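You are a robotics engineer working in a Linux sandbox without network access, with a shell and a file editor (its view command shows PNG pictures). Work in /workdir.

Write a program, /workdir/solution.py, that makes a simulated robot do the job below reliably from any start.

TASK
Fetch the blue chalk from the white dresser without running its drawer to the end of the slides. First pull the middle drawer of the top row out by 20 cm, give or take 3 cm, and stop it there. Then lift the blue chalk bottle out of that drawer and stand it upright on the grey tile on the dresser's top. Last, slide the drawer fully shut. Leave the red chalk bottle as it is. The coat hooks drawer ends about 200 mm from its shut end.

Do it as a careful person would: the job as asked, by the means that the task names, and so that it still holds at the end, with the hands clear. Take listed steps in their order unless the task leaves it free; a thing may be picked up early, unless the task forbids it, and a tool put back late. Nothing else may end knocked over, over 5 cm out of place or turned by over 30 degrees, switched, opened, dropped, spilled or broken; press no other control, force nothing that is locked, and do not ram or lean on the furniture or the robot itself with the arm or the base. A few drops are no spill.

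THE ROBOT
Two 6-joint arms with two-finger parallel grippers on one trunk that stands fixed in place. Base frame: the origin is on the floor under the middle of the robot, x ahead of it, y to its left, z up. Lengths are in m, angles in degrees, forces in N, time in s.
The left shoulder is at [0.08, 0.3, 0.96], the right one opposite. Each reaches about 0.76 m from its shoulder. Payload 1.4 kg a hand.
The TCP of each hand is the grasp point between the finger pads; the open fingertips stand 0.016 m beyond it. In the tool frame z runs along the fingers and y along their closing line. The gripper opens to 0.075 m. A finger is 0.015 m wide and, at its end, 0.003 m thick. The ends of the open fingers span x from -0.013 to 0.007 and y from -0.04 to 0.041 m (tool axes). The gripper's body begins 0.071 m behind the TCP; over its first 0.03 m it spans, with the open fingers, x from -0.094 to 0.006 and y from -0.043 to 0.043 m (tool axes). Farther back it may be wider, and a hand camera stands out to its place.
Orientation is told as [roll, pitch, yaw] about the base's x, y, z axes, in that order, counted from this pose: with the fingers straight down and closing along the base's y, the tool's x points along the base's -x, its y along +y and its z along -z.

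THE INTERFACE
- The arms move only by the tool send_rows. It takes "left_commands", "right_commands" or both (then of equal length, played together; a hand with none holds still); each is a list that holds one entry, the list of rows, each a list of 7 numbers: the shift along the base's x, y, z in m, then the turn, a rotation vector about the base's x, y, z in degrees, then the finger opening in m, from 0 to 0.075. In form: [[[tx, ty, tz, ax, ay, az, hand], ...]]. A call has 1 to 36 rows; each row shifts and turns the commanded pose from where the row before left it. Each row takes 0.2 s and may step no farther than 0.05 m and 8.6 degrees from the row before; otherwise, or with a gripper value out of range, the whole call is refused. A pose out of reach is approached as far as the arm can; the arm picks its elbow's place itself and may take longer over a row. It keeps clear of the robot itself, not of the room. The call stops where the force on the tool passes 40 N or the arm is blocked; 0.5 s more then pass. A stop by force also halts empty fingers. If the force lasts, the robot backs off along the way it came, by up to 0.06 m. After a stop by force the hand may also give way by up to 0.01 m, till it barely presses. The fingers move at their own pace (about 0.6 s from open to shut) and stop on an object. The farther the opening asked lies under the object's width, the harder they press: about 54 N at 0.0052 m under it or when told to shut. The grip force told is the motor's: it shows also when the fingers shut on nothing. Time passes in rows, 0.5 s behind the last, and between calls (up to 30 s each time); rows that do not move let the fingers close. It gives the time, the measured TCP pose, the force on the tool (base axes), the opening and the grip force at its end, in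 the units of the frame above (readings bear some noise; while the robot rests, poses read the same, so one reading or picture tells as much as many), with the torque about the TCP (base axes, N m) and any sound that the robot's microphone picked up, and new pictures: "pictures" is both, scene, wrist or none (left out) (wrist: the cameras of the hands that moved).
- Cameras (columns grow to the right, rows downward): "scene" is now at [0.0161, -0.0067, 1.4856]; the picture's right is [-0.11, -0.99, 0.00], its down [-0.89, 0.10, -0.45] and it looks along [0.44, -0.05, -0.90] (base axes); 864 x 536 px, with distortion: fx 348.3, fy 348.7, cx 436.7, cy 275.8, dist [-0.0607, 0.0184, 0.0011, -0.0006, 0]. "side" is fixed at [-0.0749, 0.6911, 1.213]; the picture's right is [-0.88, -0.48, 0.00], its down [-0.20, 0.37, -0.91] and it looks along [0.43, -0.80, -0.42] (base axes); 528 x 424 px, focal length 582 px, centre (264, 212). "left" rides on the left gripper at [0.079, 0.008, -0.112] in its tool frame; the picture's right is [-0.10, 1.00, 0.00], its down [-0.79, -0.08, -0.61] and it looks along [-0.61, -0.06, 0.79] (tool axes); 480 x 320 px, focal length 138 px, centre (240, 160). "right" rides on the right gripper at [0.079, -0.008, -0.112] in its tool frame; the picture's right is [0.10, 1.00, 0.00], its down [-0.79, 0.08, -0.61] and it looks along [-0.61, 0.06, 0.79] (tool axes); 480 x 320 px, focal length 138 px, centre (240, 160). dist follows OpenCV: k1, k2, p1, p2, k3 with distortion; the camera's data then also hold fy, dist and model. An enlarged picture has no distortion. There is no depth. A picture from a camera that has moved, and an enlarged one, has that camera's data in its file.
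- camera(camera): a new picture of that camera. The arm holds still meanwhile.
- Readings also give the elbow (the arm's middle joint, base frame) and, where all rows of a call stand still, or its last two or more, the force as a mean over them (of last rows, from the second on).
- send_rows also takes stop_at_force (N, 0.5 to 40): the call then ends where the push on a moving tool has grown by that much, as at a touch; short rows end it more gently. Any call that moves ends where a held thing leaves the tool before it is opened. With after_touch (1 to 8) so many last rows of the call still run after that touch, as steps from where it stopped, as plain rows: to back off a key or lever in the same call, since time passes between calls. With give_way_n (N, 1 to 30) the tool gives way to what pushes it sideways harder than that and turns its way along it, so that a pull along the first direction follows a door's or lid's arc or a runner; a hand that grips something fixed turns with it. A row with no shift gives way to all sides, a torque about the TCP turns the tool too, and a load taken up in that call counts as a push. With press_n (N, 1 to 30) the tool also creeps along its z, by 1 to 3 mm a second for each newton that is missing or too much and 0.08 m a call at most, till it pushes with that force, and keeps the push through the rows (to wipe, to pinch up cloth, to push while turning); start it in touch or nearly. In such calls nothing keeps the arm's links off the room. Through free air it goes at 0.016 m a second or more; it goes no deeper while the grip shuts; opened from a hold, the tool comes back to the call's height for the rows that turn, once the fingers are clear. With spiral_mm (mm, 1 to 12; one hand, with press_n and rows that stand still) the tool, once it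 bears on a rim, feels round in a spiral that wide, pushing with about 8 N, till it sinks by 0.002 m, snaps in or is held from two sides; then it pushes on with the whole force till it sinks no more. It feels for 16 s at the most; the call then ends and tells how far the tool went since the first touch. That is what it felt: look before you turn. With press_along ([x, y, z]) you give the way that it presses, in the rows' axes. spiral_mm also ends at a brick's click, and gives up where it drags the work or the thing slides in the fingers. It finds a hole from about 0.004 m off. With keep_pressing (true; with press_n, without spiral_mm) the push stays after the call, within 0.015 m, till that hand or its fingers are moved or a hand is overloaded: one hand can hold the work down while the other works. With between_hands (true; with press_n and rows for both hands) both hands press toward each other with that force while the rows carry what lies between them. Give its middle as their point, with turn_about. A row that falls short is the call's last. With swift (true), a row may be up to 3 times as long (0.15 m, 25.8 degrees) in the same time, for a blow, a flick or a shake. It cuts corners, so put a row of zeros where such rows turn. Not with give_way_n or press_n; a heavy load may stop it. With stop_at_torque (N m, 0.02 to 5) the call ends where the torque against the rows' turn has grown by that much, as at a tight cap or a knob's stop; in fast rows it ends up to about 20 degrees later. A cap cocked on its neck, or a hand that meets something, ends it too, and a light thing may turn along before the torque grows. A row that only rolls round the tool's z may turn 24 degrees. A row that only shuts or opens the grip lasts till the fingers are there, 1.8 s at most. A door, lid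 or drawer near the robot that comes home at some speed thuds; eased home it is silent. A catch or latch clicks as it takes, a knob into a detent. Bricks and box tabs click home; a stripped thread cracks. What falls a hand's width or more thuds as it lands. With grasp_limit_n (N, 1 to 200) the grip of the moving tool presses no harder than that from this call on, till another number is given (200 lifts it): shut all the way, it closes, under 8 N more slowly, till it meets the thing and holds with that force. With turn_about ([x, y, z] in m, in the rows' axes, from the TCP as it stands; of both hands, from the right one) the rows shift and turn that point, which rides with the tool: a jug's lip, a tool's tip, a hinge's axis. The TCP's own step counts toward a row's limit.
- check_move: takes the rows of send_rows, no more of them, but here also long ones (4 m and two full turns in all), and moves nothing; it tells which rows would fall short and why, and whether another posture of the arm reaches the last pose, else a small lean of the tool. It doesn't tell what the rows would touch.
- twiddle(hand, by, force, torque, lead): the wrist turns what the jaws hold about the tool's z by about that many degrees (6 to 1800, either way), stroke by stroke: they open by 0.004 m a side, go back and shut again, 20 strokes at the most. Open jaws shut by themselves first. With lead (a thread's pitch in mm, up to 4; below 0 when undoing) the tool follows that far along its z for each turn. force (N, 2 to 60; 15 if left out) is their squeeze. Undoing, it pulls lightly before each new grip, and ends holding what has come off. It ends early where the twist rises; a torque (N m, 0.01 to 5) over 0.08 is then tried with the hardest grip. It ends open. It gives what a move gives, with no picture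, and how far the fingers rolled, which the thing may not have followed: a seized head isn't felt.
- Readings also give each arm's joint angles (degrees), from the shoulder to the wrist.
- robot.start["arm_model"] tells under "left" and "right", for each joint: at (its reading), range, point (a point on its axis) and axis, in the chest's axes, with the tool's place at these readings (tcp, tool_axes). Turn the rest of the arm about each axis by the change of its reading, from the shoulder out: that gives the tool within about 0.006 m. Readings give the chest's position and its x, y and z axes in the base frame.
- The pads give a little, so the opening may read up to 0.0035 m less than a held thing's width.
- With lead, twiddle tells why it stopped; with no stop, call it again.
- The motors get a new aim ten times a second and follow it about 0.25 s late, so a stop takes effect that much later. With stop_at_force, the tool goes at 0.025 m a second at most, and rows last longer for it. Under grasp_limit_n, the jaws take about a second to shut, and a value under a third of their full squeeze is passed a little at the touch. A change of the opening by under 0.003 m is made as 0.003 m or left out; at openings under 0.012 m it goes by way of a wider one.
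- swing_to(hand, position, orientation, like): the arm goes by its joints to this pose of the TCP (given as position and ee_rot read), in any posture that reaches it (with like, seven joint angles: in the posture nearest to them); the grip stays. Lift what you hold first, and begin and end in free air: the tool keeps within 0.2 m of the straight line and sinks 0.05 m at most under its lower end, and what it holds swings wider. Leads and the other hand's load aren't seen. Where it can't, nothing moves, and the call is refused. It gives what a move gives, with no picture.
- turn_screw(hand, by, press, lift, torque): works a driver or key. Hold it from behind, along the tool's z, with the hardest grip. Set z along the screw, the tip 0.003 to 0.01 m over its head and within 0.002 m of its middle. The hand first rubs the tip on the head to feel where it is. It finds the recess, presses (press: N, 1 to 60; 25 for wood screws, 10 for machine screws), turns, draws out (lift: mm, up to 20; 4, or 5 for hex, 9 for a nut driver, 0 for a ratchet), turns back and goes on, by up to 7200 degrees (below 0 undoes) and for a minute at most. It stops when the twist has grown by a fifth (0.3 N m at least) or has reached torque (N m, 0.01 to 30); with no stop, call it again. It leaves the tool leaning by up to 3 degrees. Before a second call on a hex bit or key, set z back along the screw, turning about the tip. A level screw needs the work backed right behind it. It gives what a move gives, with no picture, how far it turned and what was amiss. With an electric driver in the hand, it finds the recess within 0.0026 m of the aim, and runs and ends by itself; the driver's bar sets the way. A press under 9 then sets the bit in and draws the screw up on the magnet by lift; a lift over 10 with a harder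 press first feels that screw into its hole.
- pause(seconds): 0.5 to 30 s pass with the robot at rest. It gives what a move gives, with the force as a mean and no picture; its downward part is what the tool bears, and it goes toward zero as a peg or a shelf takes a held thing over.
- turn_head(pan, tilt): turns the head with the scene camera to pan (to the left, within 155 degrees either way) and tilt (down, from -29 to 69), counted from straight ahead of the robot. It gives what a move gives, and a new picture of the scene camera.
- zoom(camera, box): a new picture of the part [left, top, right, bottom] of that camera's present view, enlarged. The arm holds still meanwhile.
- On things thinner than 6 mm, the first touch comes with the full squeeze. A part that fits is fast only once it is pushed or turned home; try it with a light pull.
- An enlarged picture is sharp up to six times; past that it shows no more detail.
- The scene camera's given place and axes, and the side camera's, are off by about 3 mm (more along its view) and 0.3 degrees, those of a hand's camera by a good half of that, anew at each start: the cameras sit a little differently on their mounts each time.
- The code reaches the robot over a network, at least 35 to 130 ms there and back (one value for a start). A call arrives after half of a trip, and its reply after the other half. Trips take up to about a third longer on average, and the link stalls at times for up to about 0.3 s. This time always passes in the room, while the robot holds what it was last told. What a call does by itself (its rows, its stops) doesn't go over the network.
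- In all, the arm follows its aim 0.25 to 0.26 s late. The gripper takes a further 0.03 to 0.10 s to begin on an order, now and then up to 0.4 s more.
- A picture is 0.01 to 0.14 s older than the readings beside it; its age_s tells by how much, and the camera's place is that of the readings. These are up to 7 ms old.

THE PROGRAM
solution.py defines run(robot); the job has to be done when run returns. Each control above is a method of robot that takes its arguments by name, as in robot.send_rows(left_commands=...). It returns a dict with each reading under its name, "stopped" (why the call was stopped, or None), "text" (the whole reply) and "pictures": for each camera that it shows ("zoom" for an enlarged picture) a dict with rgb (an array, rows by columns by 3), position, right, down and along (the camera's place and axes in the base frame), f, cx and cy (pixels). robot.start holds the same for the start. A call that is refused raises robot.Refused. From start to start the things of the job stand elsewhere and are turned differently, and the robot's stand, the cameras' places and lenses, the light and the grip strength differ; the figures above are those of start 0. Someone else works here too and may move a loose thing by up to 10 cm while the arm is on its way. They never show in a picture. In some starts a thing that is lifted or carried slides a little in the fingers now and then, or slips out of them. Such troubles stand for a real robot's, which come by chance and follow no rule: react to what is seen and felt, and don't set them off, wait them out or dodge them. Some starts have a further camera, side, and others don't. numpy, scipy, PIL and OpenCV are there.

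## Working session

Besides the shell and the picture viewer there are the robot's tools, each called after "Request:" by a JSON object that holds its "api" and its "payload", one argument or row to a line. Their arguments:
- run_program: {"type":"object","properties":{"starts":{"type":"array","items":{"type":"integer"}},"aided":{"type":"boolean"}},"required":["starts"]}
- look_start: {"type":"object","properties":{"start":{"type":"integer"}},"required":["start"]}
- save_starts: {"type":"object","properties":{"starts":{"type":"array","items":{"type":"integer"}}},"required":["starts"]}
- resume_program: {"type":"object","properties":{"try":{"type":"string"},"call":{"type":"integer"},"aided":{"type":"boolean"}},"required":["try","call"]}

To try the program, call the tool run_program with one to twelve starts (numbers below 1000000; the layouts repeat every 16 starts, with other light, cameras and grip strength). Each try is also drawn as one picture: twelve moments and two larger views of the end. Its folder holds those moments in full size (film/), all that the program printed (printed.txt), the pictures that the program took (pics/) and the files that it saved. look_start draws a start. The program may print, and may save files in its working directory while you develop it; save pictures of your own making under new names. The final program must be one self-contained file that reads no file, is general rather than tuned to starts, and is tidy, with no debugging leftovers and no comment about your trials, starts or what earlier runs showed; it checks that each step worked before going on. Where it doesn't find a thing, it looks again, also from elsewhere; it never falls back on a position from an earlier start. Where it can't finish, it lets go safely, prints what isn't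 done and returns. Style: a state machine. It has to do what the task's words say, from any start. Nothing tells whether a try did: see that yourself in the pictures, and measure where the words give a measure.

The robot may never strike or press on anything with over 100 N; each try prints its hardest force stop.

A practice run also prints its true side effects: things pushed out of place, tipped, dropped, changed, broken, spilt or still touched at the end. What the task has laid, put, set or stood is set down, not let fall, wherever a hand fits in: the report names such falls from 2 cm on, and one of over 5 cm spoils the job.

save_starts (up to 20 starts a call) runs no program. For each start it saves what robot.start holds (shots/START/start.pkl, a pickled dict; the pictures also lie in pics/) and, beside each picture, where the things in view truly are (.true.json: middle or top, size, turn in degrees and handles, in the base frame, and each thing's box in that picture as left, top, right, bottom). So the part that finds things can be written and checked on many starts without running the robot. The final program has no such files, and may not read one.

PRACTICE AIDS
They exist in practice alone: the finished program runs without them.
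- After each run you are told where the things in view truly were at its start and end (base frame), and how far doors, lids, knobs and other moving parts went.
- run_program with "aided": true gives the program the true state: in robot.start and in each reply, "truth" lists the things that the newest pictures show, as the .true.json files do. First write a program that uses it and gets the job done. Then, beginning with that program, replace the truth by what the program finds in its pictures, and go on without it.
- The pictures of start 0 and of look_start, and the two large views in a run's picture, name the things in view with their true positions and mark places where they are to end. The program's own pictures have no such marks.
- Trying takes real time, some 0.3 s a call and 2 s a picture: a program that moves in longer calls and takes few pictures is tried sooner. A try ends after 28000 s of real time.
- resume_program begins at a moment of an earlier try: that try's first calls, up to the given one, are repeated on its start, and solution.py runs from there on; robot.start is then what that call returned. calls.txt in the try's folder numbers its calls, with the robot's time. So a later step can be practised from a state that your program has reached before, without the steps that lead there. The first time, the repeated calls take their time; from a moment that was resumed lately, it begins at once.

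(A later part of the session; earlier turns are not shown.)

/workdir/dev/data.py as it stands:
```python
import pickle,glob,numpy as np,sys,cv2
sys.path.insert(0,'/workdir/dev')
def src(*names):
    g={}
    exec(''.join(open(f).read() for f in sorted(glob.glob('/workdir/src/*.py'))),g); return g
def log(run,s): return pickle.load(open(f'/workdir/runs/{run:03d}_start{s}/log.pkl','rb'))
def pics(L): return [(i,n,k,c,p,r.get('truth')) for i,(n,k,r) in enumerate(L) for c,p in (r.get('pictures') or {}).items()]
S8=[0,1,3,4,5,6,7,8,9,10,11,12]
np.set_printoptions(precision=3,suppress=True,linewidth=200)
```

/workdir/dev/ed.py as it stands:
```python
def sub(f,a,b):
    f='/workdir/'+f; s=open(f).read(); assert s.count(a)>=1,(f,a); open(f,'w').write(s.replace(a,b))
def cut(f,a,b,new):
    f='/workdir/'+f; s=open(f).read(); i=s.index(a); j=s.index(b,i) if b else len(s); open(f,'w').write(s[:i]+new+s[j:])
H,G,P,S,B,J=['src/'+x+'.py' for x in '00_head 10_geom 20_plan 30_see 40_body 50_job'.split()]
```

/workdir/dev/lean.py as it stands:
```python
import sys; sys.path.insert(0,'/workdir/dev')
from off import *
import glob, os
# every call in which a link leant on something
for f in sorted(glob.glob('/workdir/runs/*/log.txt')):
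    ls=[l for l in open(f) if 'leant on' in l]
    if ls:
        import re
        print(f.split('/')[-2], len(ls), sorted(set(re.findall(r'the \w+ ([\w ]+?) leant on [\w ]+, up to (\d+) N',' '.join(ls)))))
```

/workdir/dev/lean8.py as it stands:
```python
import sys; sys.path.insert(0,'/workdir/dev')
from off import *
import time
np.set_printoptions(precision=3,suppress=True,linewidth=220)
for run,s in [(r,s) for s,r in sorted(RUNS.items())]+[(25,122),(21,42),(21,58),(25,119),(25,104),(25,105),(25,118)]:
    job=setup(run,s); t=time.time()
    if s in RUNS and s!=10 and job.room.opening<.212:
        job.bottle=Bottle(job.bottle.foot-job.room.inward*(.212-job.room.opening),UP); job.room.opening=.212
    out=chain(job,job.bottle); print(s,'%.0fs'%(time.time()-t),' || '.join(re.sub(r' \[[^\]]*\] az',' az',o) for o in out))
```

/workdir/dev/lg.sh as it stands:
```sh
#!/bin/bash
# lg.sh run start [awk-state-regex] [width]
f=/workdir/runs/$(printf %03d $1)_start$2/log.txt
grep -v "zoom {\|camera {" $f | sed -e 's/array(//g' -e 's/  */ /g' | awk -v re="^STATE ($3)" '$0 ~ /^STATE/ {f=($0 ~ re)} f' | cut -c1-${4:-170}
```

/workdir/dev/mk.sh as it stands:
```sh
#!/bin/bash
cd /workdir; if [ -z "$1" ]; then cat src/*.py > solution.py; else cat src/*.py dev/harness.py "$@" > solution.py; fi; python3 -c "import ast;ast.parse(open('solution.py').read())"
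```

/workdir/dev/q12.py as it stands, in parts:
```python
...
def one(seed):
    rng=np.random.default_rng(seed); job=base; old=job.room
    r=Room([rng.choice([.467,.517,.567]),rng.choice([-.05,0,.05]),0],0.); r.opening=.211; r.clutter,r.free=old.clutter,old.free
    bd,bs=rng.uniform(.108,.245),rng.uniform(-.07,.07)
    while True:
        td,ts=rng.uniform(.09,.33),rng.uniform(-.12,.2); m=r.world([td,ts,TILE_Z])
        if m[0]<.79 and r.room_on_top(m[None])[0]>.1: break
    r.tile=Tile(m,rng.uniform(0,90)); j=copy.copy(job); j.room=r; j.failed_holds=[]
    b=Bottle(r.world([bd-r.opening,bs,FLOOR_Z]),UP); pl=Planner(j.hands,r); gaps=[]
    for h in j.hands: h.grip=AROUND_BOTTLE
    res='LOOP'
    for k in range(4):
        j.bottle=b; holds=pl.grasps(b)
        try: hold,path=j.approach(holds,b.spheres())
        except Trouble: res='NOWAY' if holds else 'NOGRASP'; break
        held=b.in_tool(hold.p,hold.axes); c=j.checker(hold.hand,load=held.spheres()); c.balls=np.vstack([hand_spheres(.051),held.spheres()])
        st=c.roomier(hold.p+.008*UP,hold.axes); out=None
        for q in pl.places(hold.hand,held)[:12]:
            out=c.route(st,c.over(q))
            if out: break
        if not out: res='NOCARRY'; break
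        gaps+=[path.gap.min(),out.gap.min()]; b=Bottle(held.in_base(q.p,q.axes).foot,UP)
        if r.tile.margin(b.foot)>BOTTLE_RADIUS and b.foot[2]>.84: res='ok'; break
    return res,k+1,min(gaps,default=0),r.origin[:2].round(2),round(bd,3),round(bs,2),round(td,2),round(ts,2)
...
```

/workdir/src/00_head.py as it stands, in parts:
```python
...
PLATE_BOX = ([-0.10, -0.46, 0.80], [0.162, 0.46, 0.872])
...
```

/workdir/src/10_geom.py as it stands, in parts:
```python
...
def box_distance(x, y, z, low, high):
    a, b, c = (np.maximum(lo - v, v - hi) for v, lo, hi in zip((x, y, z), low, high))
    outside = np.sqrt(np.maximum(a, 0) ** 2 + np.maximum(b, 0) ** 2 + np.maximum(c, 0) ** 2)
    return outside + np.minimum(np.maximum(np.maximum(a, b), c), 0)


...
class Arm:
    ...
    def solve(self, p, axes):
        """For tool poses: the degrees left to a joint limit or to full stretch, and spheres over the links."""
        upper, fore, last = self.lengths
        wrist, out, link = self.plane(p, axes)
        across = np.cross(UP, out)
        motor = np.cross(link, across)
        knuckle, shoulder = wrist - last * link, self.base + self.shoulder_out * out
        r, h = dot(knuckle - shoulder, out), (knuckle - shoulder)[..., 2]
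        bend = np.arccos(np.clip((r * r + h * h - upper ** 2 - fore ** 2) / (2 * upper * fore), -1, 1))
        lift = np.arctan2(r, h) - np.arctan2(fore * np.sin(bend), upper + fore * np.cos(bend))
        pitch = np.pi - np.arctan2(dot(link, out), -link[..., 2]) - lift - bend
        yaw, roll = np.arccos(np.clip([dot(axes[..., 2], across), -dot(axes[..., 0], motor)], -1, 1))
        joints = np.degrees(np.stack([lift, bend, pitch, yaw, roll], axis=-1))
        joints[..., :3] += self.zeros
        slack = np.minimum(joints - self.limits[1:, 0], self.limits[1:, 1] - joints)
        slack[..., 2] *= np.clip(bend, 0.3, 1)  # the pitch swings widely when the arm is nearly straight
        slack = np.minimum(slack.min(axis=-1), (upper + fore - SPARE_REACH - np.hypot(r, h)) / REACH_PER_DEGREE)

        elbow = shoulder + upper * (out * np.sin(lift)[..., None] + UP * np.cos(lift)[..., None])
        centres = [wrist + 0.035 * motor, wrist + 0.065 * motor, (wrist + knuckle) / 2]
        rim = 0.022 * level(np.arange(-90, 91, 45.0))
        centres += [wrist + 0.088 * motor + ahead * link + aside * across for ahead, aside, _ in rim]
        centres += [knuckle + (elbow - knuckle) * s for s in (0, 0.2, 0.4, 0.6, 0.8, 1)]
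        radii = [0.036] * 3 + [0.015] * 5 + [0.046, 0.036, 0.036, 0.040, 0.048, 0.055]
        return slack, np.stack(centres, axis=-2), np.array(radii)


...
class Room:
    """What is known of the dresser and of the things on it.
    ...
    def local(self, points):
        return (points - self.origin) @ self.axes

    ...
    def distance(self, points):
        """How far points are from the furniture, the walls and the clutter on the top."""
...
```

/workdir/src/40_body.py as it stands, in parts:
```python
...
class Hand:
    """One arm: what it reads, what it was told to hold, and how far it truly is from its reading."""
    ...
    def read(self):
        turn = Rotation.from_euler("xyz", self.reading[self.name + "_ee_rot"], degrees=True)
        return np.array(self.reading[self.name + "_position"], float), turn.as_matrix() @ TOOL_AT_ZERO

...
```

```bash
cd /workdir; python3 dev/lean.py | grep "^02[56]"; echo "leaning lines above (none if empty)"; grep -c "out of reach" runs/026_start*/log.txt; for s in 122 138; do dev/lg.sh 26 $s 'slide' 175 | tail -7; done; grep -h "^STATE" runs/026_start121/log.txt | awk '{printf $2" "}'; echo; sed -i 's/r.opening=.211/r.opening=.213/; s/hold.p+.008\*UP/hold.p+.008*UP/' dev/q12.py; (cd dev && timeout 560 python3 q12.py)
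```

```text
026_start121 1 [('forearm', '5')]
leaning lines above (none if empty)
runs/026_start119/log.txt:0
runs/026_start120/log.txt:0
runs/026_start121/log.txt:0
runs/026_start122/log.txt:0
runs/026_start135/log.txt:0
runs/026_start138/log.txt:0
 [70] t91.0 l n4 d[-7. -7. 0.] a[0. 0. 0.] g0.000 -> [0.315, 0.2421, 0.7879] [2.4, 0.0, -44.3] lag [-24. -23. -2.] F [13.7, 12.1, -0.5] w 0.0189 52.3 
 END slide opening 0.2052 bottle None held None hold H left [0.328 0.258 0.787] az-45 t-0 way0 None err [([1.6, 9.4, 1.1]), [-2.2, -0.2, 0.7]))]
STATE slide cpu12
 [153] t214.0 l n8 d[28. 28. 0.] a[ 0. -1. 0.] g0.000 -> [0.3299, 0.2614, 0.7889] [-3.9, 1.2, -44.2] lag [15. 9. -4.] F [-8.9, -6.4, 2.9] w 0.0186 51.7 
 [155] t216.3 l n8 d[28. 28. 0.] a[0. 0. 0.] g0.000 -> [0.357, 0.289, 0.7888] [-4.2, 1.4, -44.3] lag [17. 10. -4.] F [-12.1, -5.2, 2.9] w 0.0187 52.0 
 [157] t217.9 l n5 d[17. 17. 0.] a[-0. 0. -0.] g0.000 -> [0.3735, 0.3055, 0.789] [-4.2, 1.4, -44.3] lag [17. 10. -4.] F [-9.1, -5.7, 2.7] w 0.0187 52.1 
 END slide opening 0.1297 bottle B[0.6674 0.5425 0.849 ][0. 0. 1.] held None hold H left [0.322 0.253 0.787] az-45 t-0 way0 T[0.6581 0.5371 0.849 ] err [([1.6, 9.1, 1.2]), [-2
 [64] t83.8 l n4 d[-10. -10. 0.] a[0. 0. 0.] g0.000 -> [0.3155, 0.2393, 0.7862] [9.5, 0.2, -44.4] lag [-41. -39. -2.] F [18.4, 21.2, 0.4] w 0.0237 52.2 
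 END slide opening 0.2013 bottle None held None hold H left [0.329 0.254 0.787] az-45 t-0 way0 None err [([-1. , 0.4, 0.4]), [-0. , -0.8, 0.6]))]
STATE slide cpu12
 [147] t209.8 l n8 d[28. 28. 0.] a[ 0. -1. 0.] g0.000 -> [0.3233, 0.2509, 0.7877] [-4.3, 1.3, -44.2] lag [23. 19. -4.] F [-11.1, -10.2, 2.3] w 0.0189 51.3 
 [149] t212.2 l n8 d[28. 28. 0.] a[-0. -0. -0.] g0.000 -> [0.351, 0.2786, 0.7877] [-4.5, 1.5, -44.3] lag [24. 20. -4.] F [-12.1, -9.2, 2.4] w 0.0189 52.8 
 [151] t214.3 l n7 d[25. 25. 0.] a[ 0. -0. 0.] g0.000 -> [0.3747, 0.3024, 0.7875] [-4.7, 1.7, -44.4] lag [25. 21. -4.] F [-12.4, -8.8, 0.9] w 0.0189 52.0 
 END slide opening 0.1316 bottle B[0.6547 0.5258 0.849 ][0. 0. 1.] held None hold H left [0.319 0.244 0.787] az-45 t-0 way0 T[0.6509 0.5246 0.849 ] err [([-1.2, 0.2, 0.8]), [-
find_dresser grip_drawer slide leave_drawer check_drawer survey grasp carry line_up set_down survey grip_drawer slide leave_drawer check_drawer grip_drawer push_shut leave_drawer check_drawer survey finish 
Counter({('ok', 1): 69, ('ok', 2): 49, ('ok', 3): 2})
ok 1 1mm [ 0.52 -0.05] 0.108 -0.04 0.14 0.2
```

```bash
cd /workdir && f=runs/026_start121/log.txt; n=$(grep -n "leant on" $f | head -1 | cut -d: -f1); head -$n $f | grep ^STATE | tail -1; sed -n "$((n-6)),$((n+4))p" $f | grep -v "zoom {\|camera {" | sed -e 's/array(//g' -e 's/  */ /g' | cut -c1-260; python3 - <<'EOF'
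import sys; sys.path.insert(0,'/workdir/dev')
from off import *
np.set_printoptions(precision=0,suppress=True,linewidth=220)
L=log(26,121); rob=types.SimpleNamespace(start=L[0][2])
i0=[i for i,(n,k,r) in enumerate(L) if 'leant' in r['text']][0]
room=Room([0.511,0,0],0.0); room.opening=.2123
for i in range(i0-4,i0+3):
    n,k,r=L[i]
    if n!='send_rows': continue
    h=Hand(rob,'left' if 'left_commands' in k else 'right'); h.reading=r
    p,ax=h.read(); s,c,rad=h.arm.solve(p,ax); g=room.distance(c)-rad
    pl=box_distance(*c.T,*PLATE_BOX)-rad
    print(i,h.name,'leant' in r['text'],'room',g*1000,'plate',pl.min()*1000,'knuckle',room.local(c[8])*1000+[212.3,0,0])
EOF
```

```text
STATE grasp cpu2
 [66] t86.5 l n6 d[ 5. 3. -29.] a[-0. 0. 0.] g0.069 -> [0.5137, 0.0311, 0.7295] [-11.2, -74.3, 53.4] lag [-4. 3. -9.] F [-0.5, -1.1, 1.4] w 0.069 0.1 
 SEE match_bottle (B[0.5089 0.0387 0.593 ][-0. 0. 1.], B[0.5111 0.0405 0.5913][0.003 0.003 1. ])
 ERR [([-2.1, 2.2, -9.8]), [-0.5, -0.7, 1.1]))]
 [68] t88.2 l n5 d[ -2. 8. -17.] a[ 1. 1. -0.] g0.069 -> [0.5131, 0.0372, 0.7126] [-5.9, -74.3, 48.0] lag [-4. 5. -9.] F [-2.8, 2.7, 3.3] w 0.069 0.0 
 [69] t90.0 l n6 d[ 4. 6. -29.] a[0. 0. 0.] g0.069 -> [0.5149, 0.0441, 0.683] [-2.1, -74.1, 44.2] lag [-2. 4. -8.] F [-3.8, 7.3, 4.1] w 0.069 0.0 
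 [70] t91.5 l n1 d[0. 0. 0.] a[0. 0. 0.] g0.000 -> [0.5164, 0.0434, 0.6822] [-3.0, -74.1, 45.2] lag [-4. 4. -7.] F [-3.4, 6.7, 5.5] w 0.0493 35.8 ['the left forearm leant on something, up to 5 N']
 [71] t93.0 l n5 d[ 6. -6. 14.] a[-1. -1. 0.] g0.000 -> [0.5164, 0.0434, 0.6829] [-4.3, -74.0, 46.5] lag [ 2. -1. 6.] F [-0.9, 2.3, -0.7] w 0.0493 35.0 
 [72] t94.4 l n4 d[ 3. -3. 8.] a[-1. -1. 0.] g0.000 -> [0.5163, 0.0421, 0.6836] [-2.7, -73.4, 44.7] lag [ 5. -3. 13.] F [0.5, 0.8, -2.6] w 0.0493 35.3 
 [73] t95.6 l n3 d[ 2. -2. 6.] a[-1. -1. -0.] g0.000 -> [0.5167, 0.0417, 0.6857] [-3.0, -72.9, 45.0] lag [ 7. -6. 17.] F [-1.9, 3.4, -2.6] w 0.0493 35.9 
 [74] t96.8 l n3 d[ 2. -2. 5.] a[-0. -0. 0.] g0.000 -> [0.5172, 0.0395, 0.685] [-5.2, -72.3, 46.9] lag [ 9. -5. 23.] F [2.9, -4.8, -8.1] w 0.0493 35.5 
66 left False room [ 38.  56.  29.  77.  72.  62.  50.  45.  47.  72.  96. 120. 143. 170.] plate 115.01020091682257 knuckle [ 99. -62. 890.]
68 left False room [ 38.  56.  19.  77.  74.  66.  53.  45.  33.  57.  84. 109. 135. 163.] plate 111.12061648739046 knuckle [ 98. -56. 873.]
69 left False room [ 41.  60.  14.  73.  64.  69.  64.  52.  12.  32.  59.  87. 114. 145.] plate 99.3571746193214 knuckle [ 99. -48. 844.]
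70 left True room [ 43.  59.  15.  72.  63.  68.  64.  51.  13.  31.  58.  85. 112. 143.] plate 97.69389907648373 knuckle [101. -48. 843.]
71 left False room [ 43.  59.  15.  73.  64.  69.  63.  51.  13.  32.  59.  86. 113. 144.] plate 98.8461131098754 knuckle [100. -48. 844.]
72 left False room [ 43.  57.  15.  75.  66.  70.  61.  49.  15.  34.  61.  88. 115. 145.] plate 99.72298168055555 knuckle [101. -48. 847.]
```

```bash
cd /workdir && cp -r src dev/src_026 && cat > dev/e5.py <<'EOF'
import sys; sys.path.insert(0,'/workdir/dev')
from ed import *
sub(G,'''        centres += [knuckle + (elbow - knuckle) * s for s in (0, 0.2, 0.4, 0.6, 0.8, 1)]
        radii = [0.036] * 3 + [0.015] * 5 + [0.046, 0.036, 0.036, 0.040, 0.048, 0.055]''','''        centres += [knuckle + 0.018 * across, knuckle - 0.018 * across]
        centres += [knuckle + (elbow - knuckle) * s for s in (0.2, 0.4, 0.6, 0.8, 1)]
        radii = [0.036] * 3 + [0.015] * 5 + [0.042] * 2 + [0.036, 0.036, 0.040, 0.048, 0.055]''')
EOF
python3 dev/e5.py; sed -i 's/(25,118)\]/(25,118),(26,121),(26,138),(26,135),(26,120)]/' dev/lean8.py; python3 dev/lean8.py | cut -c1-200
```

```text
0 3s r az80 t45 way50 (56°,24mm) -> [ 0.595 -0.06   0.849] (41°,65mm) || off 0
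1 3s r az72 t54 way62 (44°,22mm) -> [ 0.66  -0.204  0.84 ] (57°,64mm) || r az10 t68 way75 (69°,65mm) -> [ 0.723 -0.034  0.849] (12°,42mm) || off 7
2 2s r az98 t64 way37 (31°,8mm) -> [0.657 0.038 0.849] (17°,78mm) || off 0
3 5s l az-70 t54 way62 (48°,21mm) -> [ 0.566 -0.046  0.84 ] (53°,74mm) || r az18 t84 way87 (39°,44mm) -> [ 0.765 -0.013  0.849] (1°,28mm) || off 28
4 3s l az-95 t56 way50 (36°,11mm) -> [0.69  0.255 0.849] (38°,96mm) || off 0
5 5s l az-98 t64 way50 (32°,10mm) -> [0.613 0.059 0.84 ] (82°,87mm) || r az32 t60 way62 (38°,60mm) -> [ 0.71  -0.112  0.849] (22°,51mm) || off 0
6 3s l az-100 t68 way12 (29°,7mm) -> [0.716 0.035 0.849] (13°,65mm) || off 14
7 2s l az-112 t70 way87 (17°,3mm) -> [0.674 0.033 0.849] (46°,47mm) || off 0
8 3s l az-55 t38 way62 (56°,11mm) -> [0.609 0.049 0.849] (8°,77mm) || off 14
9 3s l az42 t75 way12 (13°,11mm) -> [0.749 0.029 0.849] (4°,36mm) || off 21
10 2s l az2 t56 way62 (24°,10mm) -> [0.658 0.531 0.849] (41°,56mm) || off 0
11 3s l az-62 t45 way50 (43°,20mm) -> [0.659 0.124 0.849] (16°,72mm) || off 0
12 3s l az-60 t58 way0 (52°,14mm) -> [0.653 0.223 0.849] (73°,101mm) || off 0
13 4s l az-52 t-6 way0 (20°,8mm) -> [ 0.404 -0.019  0.593] (19°,17mm) || r az80 t48 way25 (53°,26mm) -> [ 0.619 -0.05   0.849] (30°,96mm) || off 0
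14 3s l az-100 t60 way12 (32°,8mm) -> [0.666 0.049 0.84 ] (33°,96mm) || r az30 t70 way75 (30°,50mm) -> [ 0.743 -0.086  0.849] (15°,38mm) || off 7
15 4s l az-58 t40 way62 (60°,14mm) -> [0.569 0.048 0.84 ] (44°,68mm) || r az32 t74 way75 (63°,50mm) -> [ 0.733 -0.016  0.849] (8°,43mm) || off 14
122 2s l az2 t56 way62 (24°,9mm) -> [0.658 0.537 0.849] (39°,56mm) || off 0
42 2s l az2 t56 way62 (20°,10mm) -> [0.644 0.533 0.849] (51°,56mm) || off 0
58 2s l az2 t56 way62 (21°,10mm) -> [0.648 0.533 0.849] (48°,56mm) || off 0
119 2s l az-112 t70 way87 (19°,5mm) -> [0.676 0.032 0.849] (44°,44mm) || off 0
104 2s l az-55 t38 way62 (55°,10mm) -> [0.612 0.053 0.849] (7°,77mm) || off 14
105 2s l az42 t76 way12 (12°,12mm) -> [0.745 0.026 0.849] (9°,36mm) || off 21
118 3s l az-102 t74 way12 (23°,7mm) -> [0.727 0.027 0.849] (15°,52mm) || off 14
121 2s l az42 t76 way12 (12°,13mm) -> [0.744 0.029 0.849] (11°,36mm) || off 14
138 2s l az2 t56 way62 (22°,10mm) -> [0.651 0.525 0.849] (48°,56mm) || off 0
135 2s l az-112 t70 way87 (19°,5mm) -> [0.682 0.039 0.849] (42°,44mm) || off 0
120 2s l az-55 t38 way62 (55°,9mm) -> [0.609 0.059 0.849] (11°,77mm) || off 21
```

```bash
cd /workdir && dev/mk.sh && rm -rf dev/src_027 && cp -r src dev/src_027 && md5sum solution.py && wc -l solution.py && awk 'length>120{print FILENAME": "FNR" too long"}' solution.py; grep -n -i -E "open\(|pickle|truth|harness|trial|layout|debug|imwrite|\.save" solution.py; python3 - <<'EOF'
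import re,ast
s=open('/workdir/solution.py').read(); t=ast.parse(s)
names=[n.id for a in t.body if isinstance(a,ast.Assign) for x in a.targets for n in ast.walk(x) if isinstance(n,ast.Name)]
names+=[f.name for f in ast.walk(t) if isinstance(f,(ast.FunctionDef,ast.ClassDef))]
print('unused:',[n for n in names if len(re.findall(r'\b'+n+r'\b',s))<2])
g={}; exec(s,g)
import builtins
used={n.id for n in ast.walk(t) if isinstance(n,ast.Name) and n.id.isupper()}
print('undefined:',[n for n in used if n not in g])
EOF
```

```text
d2f3d0694723efec2976a8eb1a414cf2  solution.py
1588 solution.py
unused: []
undefined: []
```

Request:
{"api": "run_program", "payload": {
  "starts": [208,209,210,211,212,213,214,215]
}}

```text
start 208: the program ran to its end; ended at 254 s after 188 calls; force stops 0; side effects: none; picture: runs/027_start208/film.png
truly, at the start (base frame, m): coat hooks drawer middle [0.647, 0.05, 0.645], slid to 0.0 (shut 0.0, open 0.32); floor tile middle [0.595, -0.063, 0.844], turned -4.0 degrees; wall tile middle [0.596, -0.43, 0.864], turned -91.0 degrees; wall tile middle [0.596, -0.428, 0.85], turned -89.0 degrees; wall tile middle [0.596, -0.431, 0.857], turned -91.0 degrees; wall tile middle [0.596, -0.429, 0.843], turned -90.0 degrees; chalk bottle middle [0.67, -0.303, 0.92], turned -90.0 degrees; paint tin middle [0.611, 0.471, 0.901], turned -92.0 degrees; wall tile middle [0.685, -0.431, 0.864], turned -89.0 degrees; wall tile middle [0.686, -0.429, 0.857], turned -94.0 degrees; wall tile middle [0.686, -0.428, 0.85], turned -87.0 degrees; wall tile middle [0.686, -0.432, 0.843], turned -94.0 degrees; bulbs drawer middle [0.647, -0.386, 0.645], slid to 0.0 (shut 0.0, open 0.32); wood filler tub middle [0.61, 0.612, 0.882], turned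 -88.0 degrees; paint tin middle [0.734, 0.47, 0.901], turned -86.0 degrees; rosettes drawer middle [0.647, 0.486, 0.645], slid to 0.0 (shut 0.0, open 0.32)
truly, at the end (base frame, m): coat hooks drawer middle [0.647, 0.05, 0.645], slid to -0.0 (shut 0.0, open 0.32); chalk bottle middle [0.603, -0.062, 0.929], turned 12.0 degrees; floor tile middle [0.595, -0.063, 0.844], turned -4.0 degrees; wall tile middle [0.596, -0.43, 0.864], turned -91.0 degrees; wall tile middle [0.596, -0.431, 0.857], turned -91.0 degrees; wall tile middle [0.596, -0.428, 0.85], turned -89.0 degrees; wall tile middle [0.596, -0.429, 0.843], turned -90.0 degrees; paint tin middle [0.611, 0.471, 0.901], turned -92.0 degrees; wood filler tub middle [0.61, 0.612, 0.882], turned -88.0 degrees
truly, parts that move: coat hooks drawer slides from 0 (shut) to 320 (open) mm: 0 at the start, 0 to 221.5 on the way, -0 at the end; bulbs drawer slides from 0 (shut) to 320 (open) mm: 0 at the start, 0 to 0 on the way, 0 at the end; rosettes drawer slides from 0 (shut) to 320 (open) mm: 0 at the start, 0 to 0 on the way, 0 at the end; spare drawer slides from 0 (shut) to 320 (open) mm: 0 at the start, 0 to 0 on the way, 0 at the end
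Done: the blue chalk stands on the tile and the drawer is shut.

start 209: the program ran to its end; ended at 263 s after 183 calls; force stops 0; side effects: none; picture: runs/027_start209/film.png
truly, at the start (base frame, m): coat hooks drawer middle [0.747, 0.05, 0.645], slid to 0.0 (shut 0.0, open 0.32); floor tile middle [0.733, -0.029, 0.844], turned -45.0 degrees; wall tile middle [0.696, -0.43, 0.864], turned -91.0 degrees; wall tile middle [0.696, -0.428, 0.85], turned -89.0 degrees; wall tile middle [0.696, -0.431, 0.857], turned -91.0 degrees; wall tile middle [0.696, -0.429, 0.843], turned -90.0 degrees; paint tin middle [0.711, 0.471, 0.901], turned -92.0 degrees; chalk bottle middle [0.77, -0.283, 0.92], turned -90.0 degrees; wall tile middle [0.785, -0.431, 0.864], turned -89.0 degrees; wall tile middle [0.786, -0.429, 0.857], turned -94.0 degrees; wall tile middle [0.786, -0.428, 0.85], turned -87.0 degrees; wall tile middle [0.786, -0.432, 0.843], turned -94.0 degrees; bulbs drawer middle [0.747, -0.386, 0.645], slid to 0.0 (shut 0.0, open 0.32); wood filler tub middle [0.71, 0.612, 0.882], turned -88.0 degrees
truly, at the end (base frame, m): coat hooks drawer middle [0.747, 0.05, 0.645], slid to -0.0 (shut 0.0, open 0.32); chalk bottle middle [0.721, -0.034, 0.929], turned 81.0 degrees; floor tile middle [0.733, -0.029, 0.844], turned -45.0 degrees
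truly, parts that move: coat hooks drawer slides from 0 (shut) to 320 (open) mm: 0 at the start, 0 to 212.7 on the way, -0 at the end; bulbs drawer slides from 0 (shut) to 320 (open) mm: 0 at the start, 0 to 0 on the way, 0 at the end; spare drawer slides from 0 (shut) to 320 (open) mm: 0 at the start, 0 to 0 on the way, 0 at the end
Done: the blue chalk stands on the tile and the drawer is shut.

start 210: the program ran to its end; ended at 188 s after 135 calls; force stops 0; side effects: none; picture: runs/027_start210/film.png
truly, at the start (base frame, m): coat hooks drawer middle [0.697, 0.0, 0.645], slid to 0.0 (shut 0.0, open 0.32); floor tile middle [0.658, 0.041, 0.844], turned -24.0 degrees; chalk bottle middle [0.669, -0.22, 0.92], turned -90.0 degrees; paint tin middle [0.661, 0.421, 0.901], turned -92.0 degrees; wall tile middle [0.646, -0.478, 0.85], turned -89.0 degrees; wall tile middle [0.646, -0.48, 0.864], turned -91.0 degrees; wall tile middle [0.646, -0.481, 0.857], turned -91.0 degrees; wall tile middle [0.646, -0.479, 0.843], turned -90.0 degrees; wood filler tub middle [0.66, 0.562, 0.882], turned -88.0 degrees; wall tile middle [0.736, -0.479, 0.857], turned -94.0 degrees; wall tile middle [0.735, -0.481, 0.864], turned -89.0 degrees; wall tile middle [0.736, -0.478, 0.85], turned -87.0 degrees; wall tile middle [0.736, -0.482, 0.843], turned -94.0 degrees; bulbs drawer middle [0.697, -0.436, 0.645], slid to 0.0 (shut 0.0, open 0.32); paint tin middle [0.784, 0.42, 0.901], turned -86.0 degrees; rosettes drawer middle [0.697, 0.436, 0.645], slid to 0.0 (shut 0.0, open 0.32)
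truly, at the end (base frame, m): coat hooks drawer middle [0.697, 0.0, 0.645], slid to -0.0 (shut 0.0, open 0.32); chalk bottle middle [0.665, 0.045, 0.929], turned 140.0 degrees; floor tile middle [0.658, 0.041, 0.844], turned -24.0 degrees; wall tile middle [0.646, -0.48, 0.864], turned -91.0 degrees; wall tile middle [0.646, -0.481, 0.857], turned -91.0 degrees; wall tile middle [0.646, -0.478, 0.85], turned -89.0 degrees; wall tile middle [0.646, -0.479, 0.843], turned -90.0 degrees; paint tin middle [0.661, 0.421, 0.901], turned -92.0 degrees; wood filler tub middle [0.66, 0.562, 0.882], turned -88.0 degrees
truly, parts that move: coat hooks drawer slides from 0 (shut) to 320 (open) mm: 0 at the start, 0 to 213.6 on the way, -0 at the end; bulbs drawer slides from 0 (shut) to 320 (open) mm: 0 at the start, 0 to 0 on the way, 0 at the end; rosettes drawer slides from 0 (shut) to 320 (open) mm: 0 at the start, 0 to 0 on the way, 0 at the end; spare drawer slides from 0 (shut) to 320 (open) mm: 0 at the start, 0 to 0 on the way, 0 at the end
Done: the blue chalk stands on the tile and the drawer is shut.

start 211: the program ran to its end; ended at 315 s after 228 calls; force stops 0; side effects: none; picture: runs/027_start211/film.png
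truly, at the start (base frame, m): coat hooks drawer middle [0.647, 0.05, 0.645], slid to 0.0 (shut 0.0, open 0.32); floor tile middle [0.785, -0.009, 0.844], turned 129.0 degrees; wall tile middle [0.596, -0.43, 0.864], turned -91.0 degrees; wall tile middle [0.596, -0.428, 0.85], turned -89.0 degrees; wall tile middle [0.596, -0.431, 0.857], turned -91.0 degrees; wall tile middle [0.596, -0.429, 0.843], turned -90.0 degrees; paint tin middle [0.611, 0.471, 0.901], turned -92.0 degrees; wall tile middle [0.685, -0.431, 0.864], turned -89.0 degrees; wall tile middle [0.686, -0.429, 0.857], turned -94.0 degrees; wall tile middle [0.686, -0.428, 0.85], turned -87.0 degrees; wall tile middle [0.686, -0.432, 0.843], turned -94.0 degrees; bulbs drawer middle [0.647, -0.386, 0.645], slid to 0.0 (shut 0.0, open 0.32); paint tin middle [0.734, 0.47, 0.901], turned -86.0 degrees; wood filler tub middle [0.61, 0.612, 0.882], turned -88.0 degrees; rosettes drawer middle [0.647, 0.486, 0.645], slid to 0.0 (shut 0.0, open 0.32)
truly, at the end (base frame, m): coat hooks drawer middle [0.647, 0.05, 0.645], slid to -0.0 (shut 0.0, open 0.32); chalk bottle middle [0.756, -0.018, 0.929], turned -53.0 degrees; floor tile middle [0.785, -0.009, 0.844], turned 129.0 degrees; paint tin middle [0.611, 0.471, 0.901], turned -92.0 degrees; wall tile middle [0.596, -0.43, 0.864], turned -91.0 degrees; wall tile middle [0.596, -0.431, 0.857], turned -91.0 degrees; wall tile middle [0.596, -0.428, 0.85], turned -89.0 degrees; wall tile middle [0.596, -0.429, 0.843], turned -90.0 degrees; wood filler tub middle [0.61, 0.612, 0.882], turned -88.0 degrees; wall tile middle [0.685, -0.431, 0.864], turned -89.0 degrees; wall tile middle [0.686, -0.429, 0.857], turned -94.0 degrees
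truly, parts that move: coat hooks drawer slides from 0 (shut) to 320 (open) mm: 0 at the start, 0 to 213.9 on the way, -0 at the end; bulbs drawer slides from 0 (shut) to 320 (open) mm: 0 at the start, 0 to 0 on the way, 0 at the end; rosettes drawer slides from 0 (shut) to 320 (open) mm: 0 at the start, 0 to 0 on the way, 0 at the end; spare drawer slides from 0 (shut) to 320 (open) mm: 0 at the start, 0 to 0 on the way, 0 at the end
Done: the blue chalk stands on the tile and the drawer is shut.

start 212: the program ran to its end; ended at 201 s after 140 calls; force stops 0; side effects: none; picture: runs/027_start212/film.png
truly, at the start (base frame, m): coat hooks drawer middle [0.697, 0.05, 0.645], slid to 0.0 (shut 0.0, open 0.32); floor tile middle [0.693, 0.251, 0.844], turned 119.0 degrees; wall tile middle [0.646, -0.43, 0.864], turned -91.0 degrees; wall tile middle [0.646, -0.428, 0.85], turned -89.0 degrees; wall tile middle [0.646, -0.431, 0.857], turned -91.0 degrees; wall tile middle [0.646, -0.429, 0.843], turned -90.0 degrees; paint tin middle [0.661, 0.471, 0.901], turned -92.0 degrees; wall tile middle [0.735, -0.431, 0.864], turned -89.0 degrees; wall tile middle [0.736, -0.429, 0.857], turned -94.0 degrees; wall tile middle [0.736, -0.428, 0.85], turned -87.0 degrees; wall tile middle [0.736, -0.432, 0.843], turned -94.0 degrees; bulbs drawer middle [0.697, -0.386, 0.645], slid to 0.0 (shut 0.0, open 0.32); wood filler tub middle [0.66, 0.612, 0.882], turned -88.0 degrees; chalk bottle middle [0.72, -0.034, 0.92], turned -90.0 degrees; paint tin middle [0.784, 0.47, 0.901], turned -86.0 degrees; rosettes drawer middle [0.697, 0.486, 0.645], slid to 0.0 (shut 0.0, open 0.32)
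truly, at the end (base frame, m): coat hooks drawer middle [0.697, 0.05, 0.645], slid to 0.0 (shut 0.0, open 0.32); chalk bottle middle [0.693, 0.252, 0.929], turned 118.0 degrees; floor tile middle [0.693, 0.251, 0.844], turned 119.0 degrees; wall tile middle [0.646, -0.43, 0.864], turned -91.0 degrees; paint tin middle [0.661, 0.471, 0.901], turned -92.0 degrees; wall tile middle [0.646, -0.431, 0.857], turned -91.0 degrees; wall tile middle [0.646, -0.428, 0.85], turned -89.0 degrees; wall tile middle [0.646, -0.429, 0.843], turned -90.0 degrees; wood filler tub middle [0.66, 0.612, 0.882], turned -88.0 degrees
truly, parts that move: coat hooks drawer slides from 0 (shut) to 320 (open) mm: 0 at the start, 0 to 209.3 on the way, 0 at the end; bulbs drawer slides from 0 (shut) to 320 (open) mm: 0 at the start, 0 to 0 on the way, 0 at the end; rosettes drawer slides from 0 (shut) to 320 (open) mm: 0 at the start, 0 to 0 on the way, 0 at the end; spare drawer slides from 0 (shut) to 320 (open) mm: 0 at the start, 0 to 0 on the way, 0 at the end
Done: the blue chalk stands on the tile and the drawer is shut.

start 213: the program ran to its end; ended at 317 s after 228 calls; force stops 0; side effects: none; picture: runs/027_start213/film.png
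truly, at the start (base frame, m): coat hooks drawer middle [0.697, 0.0, 0.645], slid to 0.0 (shut 0.0, open 0.32); floor tile middle [0.715, -0.122, 0.844], turned 163.0 degrees; paint tin middle [0.661, 0.421, 0.901], turned -92.0 degrees; wall tile middle [0.646, -0.478, 0.85], turned -89.0 degrees; wall tile middle [0.646, -0.48, 0.864], turned -91.0 degrees; wall tile middle [0.646, -0.481, 0.857], turned -91.0 degrees; wall tile middle [0.646, -0.479, 0.843], turned -90.0 degrees; chalk bottle middle [0.72, -0.362, 0.92], turned -90.0 degrees; wood filler tub middle [0.66, 0.562, 0.882], turned -88.0 degrees; wall tile middle [0.735, -0.481, 0.864], turned -89.0 degrees; wall tile middle [0.736, -0.478, 0.85], turned -87.0 degrees; wall tile middle [0.736, -0.482, 0.843], turned -94.0 degrees; paint tin middle [0.784, 0.42, 0.901], turned -86.0 degrees; rosettes drawer middle [0.697, 0.436, 0.645], slid to 0.0 (shut 0.0, open 0.32); bulbs drawer middle [0.697, -0.436, 0.645], slid to 0.0 (shut 0.0, open 0.32)
truly, at the end (base frame, m): coat hooks drawer middle [0.697, 0.0, 0.645], slid to 0.0 (shut 0.0, open 0.32); chalk bottle middle [0.719, -0.121, 0.929], turned 48.0 degrees; floor tile middle [0.715, -0.122, 0.844], turned 163.0 degrees; wall tile middle [0.646, -0.48, 0.864], turned -91.0 degrees; wall tile middle [0.646, -0.481, 0.857], turned -91.0 degrees; wall tile middle [0.646, -0.478, 0.85], turned -89.0 degrees; wall tile middle [0.646, -0.479, 0.843], turned -90.0 degrees; paint tin middle [0.661, 0.421, 0.901], turned -92.0 degrees; wood filler tub middle [0.66, 0.562, 0.882], turned -88.0 degrees
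truly, parts that move: coat hooks drawer slides from 0 (shut) to 320 (open) mm: 0 at the start, 0 to 213.8 on the way, 0 at the end; rosettes drawer slides from 0 (shut) to 320 (open) mm: 0 at the start, 0 to 0 on the way, 0 at the end; bulbs drawer slides from 0 (shut) to 320 (open) mm: 0 at the start, 0 to 0 on the way, 0 at the end; spare drawer slides from 0 (shut) to 320 (open) mm: 0 at the start, 0 to 0 on the way, 0 at the end
carry: the left arm was stopped: stopped in row 4 (left hand): the held thing left the tool; the commanded pose is now the measured one
Done: the blue chalk stands on the tile and the drawer is shut.

start 214: the program ran to its end; ended at 266 s after 191 calls; force stops 0; side effects: none; picture: runs/027_start214/film.png
truly, at the start (base frame, m): coat hooks drawer middle [0.647, -0.05, 0.645], slid to 0.0 (shut 0.0, open 0.32); floor tile middle [0.74, 0.024, 0.844], turned -155.0 degrees; paint tin middle [0.611, 0.371, 0.901], turned -92.0 degrees; wood filler tub middle [0.61, 0.512, 0.882], turned -88.0 degrees; wall tile middle [0.596, -0.528, 0.85], turned -89.0 degrees; wall tile middle [0.596, -0.53, 0.864], turned -91.0 degrees; wall tile middle [0.596, -0.529, 0.843], turned -90.0 degrees; wall tile middle [0.596, -0.531, 0.857], turned -91.0 degrees; paint tin middle [0.734, 0.37, 0.901], turned -86.0 degrees; rosettes drawer middle [0.647, 0.386, 0.645], slid to 0.0 (shut 0.0, open 0.32); wall tile middle [0.686, -0.529, 0.857], turned -94.0 degrees; wall tile middle [0.685, -0.531, 0.864], turned -89.0 degrees; wall tile middle [0.686, -0.528, 0.85], turned -87.0 degrees; wall tile middle [0.686, -0.532, 0.843], turned -94.0 degrees; bulbs drawer middle [0.647, -0.486, 0.645], slid to 0.0 (shut 0.0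, open 0.32); wood filler tub middle [0.729, 0.512, 0.882], turned -86.0 degrees
truly, at the end (base frame, m): coat hooks drawer middle [0.647, -0.05, 0.645], slid to -0.0 (shut 0.0, open 0.32); chalk bottle middle [0.728, 0.03, 0.929], turned -33.0 degrees; floor tile middle [0.74, 0.024, 0.844], turned -155.0 degrees; wall tile middle [0.596, -0.53, 0.864], turned -91.0 degrees; wall tile middle [0.596, -0.531, 0.857], turned -91.0 degrees; wall tile middle [0.596, -0.528, 0.85], turned -89.0 degrees; wall tile middle [0.596, -0.529, 0.843], turned -90.0 degrees; wood filler tub middle [0.61, 0.512, 0.882], turned -88.0 degrees; paint tin middle [0.611, 0.371, 0.901], turned -92.0 degrees
truly, parts that move: coat hooks drawer slides from 0 (shut) to 320 (open) mm: 0 at the start, 0 to 219.8 on the way, -0 at the end; rosettes drawer slides from 0 (shut) to 320 (open) mm: 0 at the start, 0 to 0 on the way, 0 at the end; bulbs drawer slides from 0 (shut) to 320 (open) mm: 0 at the start, 0 to 0 on the way, 0 at the end; spare drawer slides from 0 (shut) to 320 (open) mm: 0 at the start, 0 to 0 on the way, 0 at the end
Done: the blue chalk stands on the tile and the drawer is shut.

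start 215: the program ran to its end; ended at 326 s after 233 calls; force stops 0; side effects: chalk tipped; chalk was dropped, not set down; chalk bottle was let fall 28 cm into its place; picture: runs/027_start215/film.png
truly, at the start (base frame, m): coat hooks drawer middle [0.747, -0.05, 0.645], slid to 0.0 (shut 0.0, open 0.32); floor tile middle [0.683, 0.035, 0.844], turned 24.0 degrees; paint tin middle [0.711, 0.371, 0.901], turned -92.0 degrees; wall tile middle [0.696, -0.528, 0.85], turned -89.0 degrees; wall tile middle [0.696, -0.53, 0.864], turned -91.0 degrees; wood filler tub middle [0.71, 0.512, 0.882], turned -88.0 degrees; wall tile middle [0.696, -0.529, 0.843], turned -90.0 degrees; chalk bottle middle [0.77, -0.23, 0.92], turned -90.0 degrees; wall tile middle [0.696, -0.531, 0.857], turned -91.0 degrees; rosettes drawer middle [0.747, 0.386, 0.645], slid to 0.0 (shut 0.0, open 0.32); paint tin middle [0.834, 0.37, 0.901], turned -86.0 degrees
truly, at the end (base frame, m): coat hooks drawer middle [0.526, -0.05, 0.645], slid to 0.2207 (shut 0.0, open 0.32); chalk bottle middle [0.629, 0.013, 0.619], turned 61.0 degrees; floor tile middle [0.683, 0.035, 0.844], turned 24.0 degrees
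truly, parts that move: coat hooks drawer slides from 0 (shut) to 320 (open) mm: 0 at the start, 0 to 220.7 on the way, 220.7 at the end; rosettes drawer slides from 0 (shut) to 320 (open) mm: 0 at the start, 0 to 0 on the way, 0 at the end; spare drawer slides from 0 (shut) to 320 (open) mm: 0 at the start, 0 to 0 on the way, 0 at the end
carry: the left arm was stopped: stopped in row 9 (left hand): the held thing left the tool; the commanded pose is now the measured one
grasp: no clear way for the hand
grasp: no clear way for the hand
grasp: no clear way for the hand
grasp: no clear way for the hand
grasp: no clear way for the hand
grasp: no clear way for the hand
grasp: no clear way for the hand
grasp: no clear way for the hand
grasp: no clear way for the hand
grasp: no clear way for the hand
Too many attempts at: check_drawer.
Not done: stand the blue chalk on the tile; shut the drawer; check the result.
```

View /workdir/runs/027_start215/film.png

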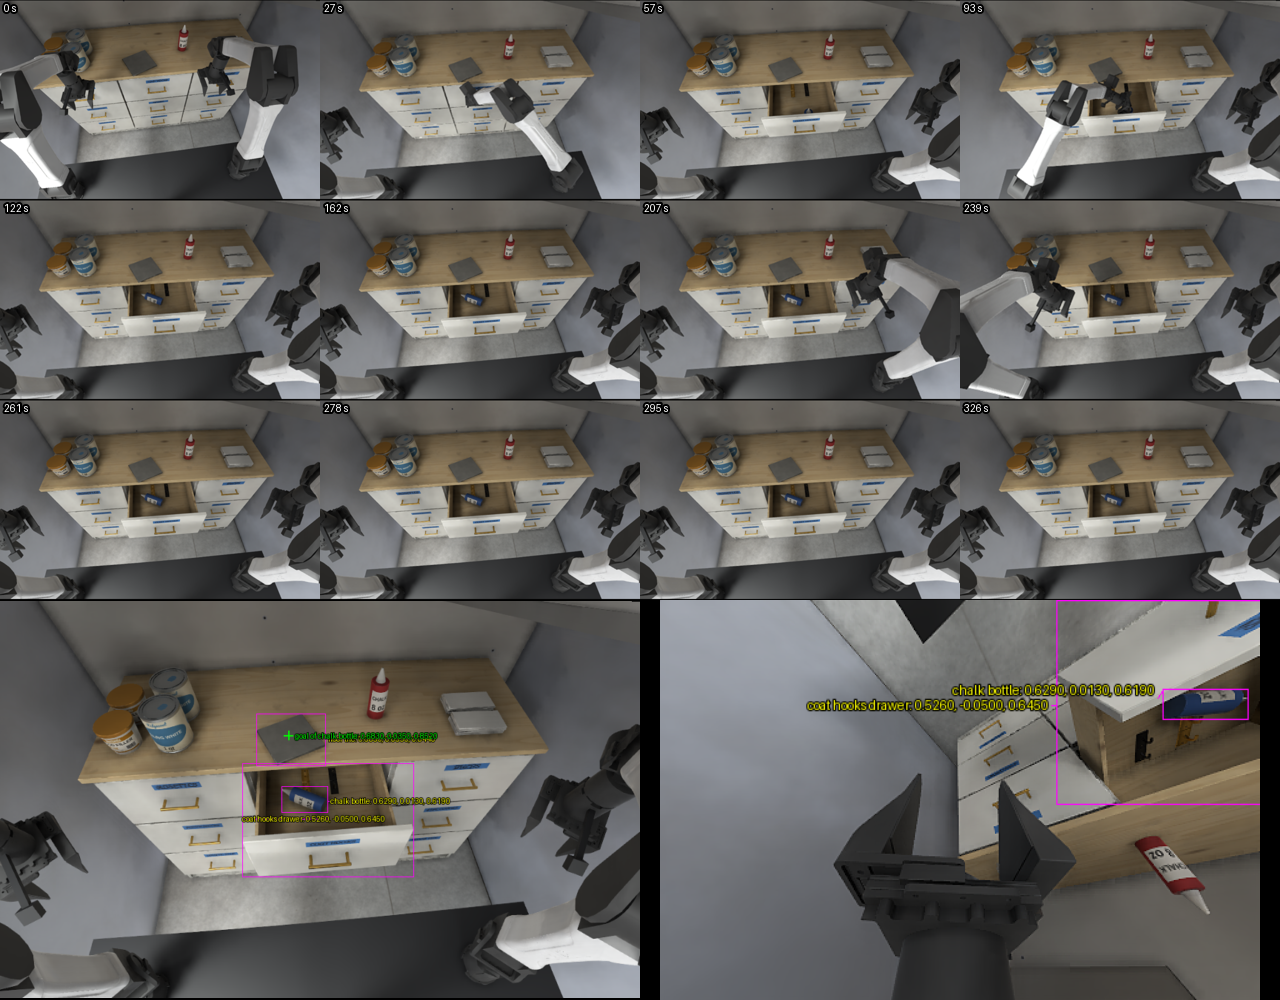

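```bash
cd /workdir && dev/mk.sh dev/none.py && grep -h -B4 -A1 "left the tool" runs/0*/log.txt | grep -v "zoom {\|camera {\|TROUBLE" | sed -e 's/array(//g' -e 's/  */ /g' | cut -c1-210 | head -50; grep -l "left the tool" runs/0*/printed.txt runs/0*/log.txt
```

```text
STATE carry cpu11
 [132] t181.3 r n4 d[ 0. 0. 12.] a[-0. -0. -0.] g0.000 -> [0.3891, -0.0042, 0.6937] [-2.9, -46.2, 94.6] lag [-0. 0. 7.] F [0.9, 0.5, -4.7] w 0.0511 33.6 
 [133] t183.2 r n4 d[ 2. 1. 11.] a[ 0. -0. -0.] g0.000 -> [0.3873, -0.0071, 0.7043] [-2.3, -45.4, 93.8] lag [3. 4. 7.] F [1.6, 0.2, -3.3] w 0.0508 31.0 
 [134] t184.3 r n3 d[3. 4. 0.] a[ 1. -1. 0.] g0.000 -> [0.388, -0.0063, 0.7045] [-2.7, -45.6, 94.1] lag [6. 7. 7.] F [0.0, -0.6, -1.9] w 0.0508 31.2 
 [135] t187.8 r n7 d[ 7. 1. 32.] a[ 1. -0. -2.] g0.000 -> [0.3974, 0.0016, 0.74] [-4.2, -47.9, 93.3] lag [ 4. -0. 3.] F [-2.2, -1.0, 1.0] w 0.0203 33.2 stopped in row 7 (right hand): the held thing left the too
STATE recover cpu12
--
 [105] t141.2 l n4 d[ 0. 0. -5.] a[0. 0. 0.] g0.000 -> [0.5673, 0.2999, 0.9639] [0.7, -48.0, -4.1] lag [ 9. -1. 12.] F [1.4, -0.2, -1.1] w 0.0493 28.7 
 [106] t142.5 l n4 d[ 0. 0. -5.] a[0. 0. 0.] g0.000 -> [0.5672, 0.3002, 0.9604] [0.7, -48.2, -4.1] lag [ 9. -1. 11.] F [2.7, -1.6, 0.5] w 0.0493 28.7 
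 [107] t143.9 l n4 d[ 0. 0. -5.] a[0. 0. 0.] g0.000 -> [0.5672, 0.2994, 0.9577] [0.7, -48.3, -4.2] lag [ 9. -1. 9.] F [0.2, -0.3, 0.1] w 0.0493 28.7 
 [108] t146.0 l n4 d[ 0. 0. -5.] a[0. 0. 0.] g0.000 -> [0.5822, 0.2996, 0.9696] [1.5, -53.2, -5.2] lag [-6. -1. -8.] F [-6.0, 0.0, -0.8] w 0.0389 18.6 
 [109] t147.9 l n4 d[0. 0. 6.] a[0. 0. 0.] g0.000 -> [0.5842, 0.2984, 0.9732] [1.5, -53.8, -5.3] lag [-8. 0. -6.] F [-0.4, 0.4, -0.1] w 0.0115 30.6 stopped in row 2 (left hand): the held thing left the tool; th
--
 [73] t95.5 l n4 d[ 0. -0. 12.] a[-0. 0. -0.] g0.000 -> [0.4253, 0.0064, 0.7032] [2.1, -53.1, -100.0] lag [-2. -2. 4.] F [2.7, -0.6, -3.9] w 0.0502 33.1 
 [74] t96.9 l n4 d[ 0. -1. 11.] a[-0. -0. 0.] g0.000 -> [0.4186, 0.0119, 0.7068] [-0.6, -51.8, -97.6] lag [ 5. -8. 11.] F [4.7, -0.7, -5.7] w 0.0502 34.3 
 [75] t98.3 l n4 d[ 7. -6. 7.] a[-2. -2. -0.] g0.000 -> [0.4207, 0.0095, 0.7082] [0.4, -52.2, -98.2] lag [ 10. -12. 17.] F [-0.1, 0.0, -4.6] w 0.0502 34.0 
 [76] t99.7 l n4 d[ 5. -4. 6.] a[-1. -1. -0.] g0.000 -> [0.4278, 0.005, 0.7151] [2.7, -53.0, -100.3] lag [ 8. -11. 16.] F [3.1, -0.4, -5.8] w 0.0502 33.9 
 [77] t101.8 l n6 d[10. 6. 24.] a[-0. 0. 2.] g0.000 -> [0.4371, 0.002, 0.7445] [4.2, -54.8, -100.6] lag [ 8. -3. 11.] F [-5.2, 1.1, 1.6] w 0.0214 35.5 stopped in row 5 (left hand): the held thing left the tool;
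STATE recover cpu7
--
 [63] t81.2 l n4 d[ 0. -0. 11.] a[0. 0. 0.] g0.000 -> [0.4561, -0.0795, 0.7168] [-1.8, -61.1, -103.8] lag [ 4. -3. 15.] F [2.4, -2.5, -4.7] w 0.0495 32.0 
 [64] t82.6 l n4 d[ 4. -4. 10.] a[-1. -1. -0.] g0.000 -> [0.4551, -0.0783, 0.7211] [-4.0, -60.5, -101.5] lag [ 9. -9. 21.] F [1.6, -1.2, -4.1] w 0.0511 0.7 
 [65] t84.0 l n4 d[ 5. -6. 6.] a[-2. -2. -1.] g0.000 -> [0.4599, -0.0826, 0.7255] [-0.9, -61.0, -104.2] lag [ 9. -10. 22.] F [4.8, -2.7, -6.7] w 0.0495 29.6 
 [66] t85.9 l n7 d[21. 1. 31.] a[-1. -0. 3.] g0.000 -> [0.4782, -0.0835, 0.7496] [-0.1, -62.5, -102.6] lag [12. -8. 30.] F [0.5, -1.3, -5.2] w 0.0495 29.8 
 [67] t88.1 l n8 d[ 30. 54. 167.] a[-1. 1. 35.] g0.000 -> [0.5111, -0.0482, 0.9154] [4.1, -65.4, -78.9] lag [ 9. 11. 31.] F [0.8, -0.4, -2.9] w 0.014 0.1 stopped in row 7 (left hand): the held thing left the to
STATE recover cpu5
runs/015_start13/printed.txt
runs/016_start4/printed.txt
runs/019_start39/printed.txt
runs/027_start213/printed.txt
runs/027_start215/printed.txt
runs/015_start13/log.txt
runs/015_start3/log.txt
runs/016_start4/log.txt
runs/019_start39/log.txt
```

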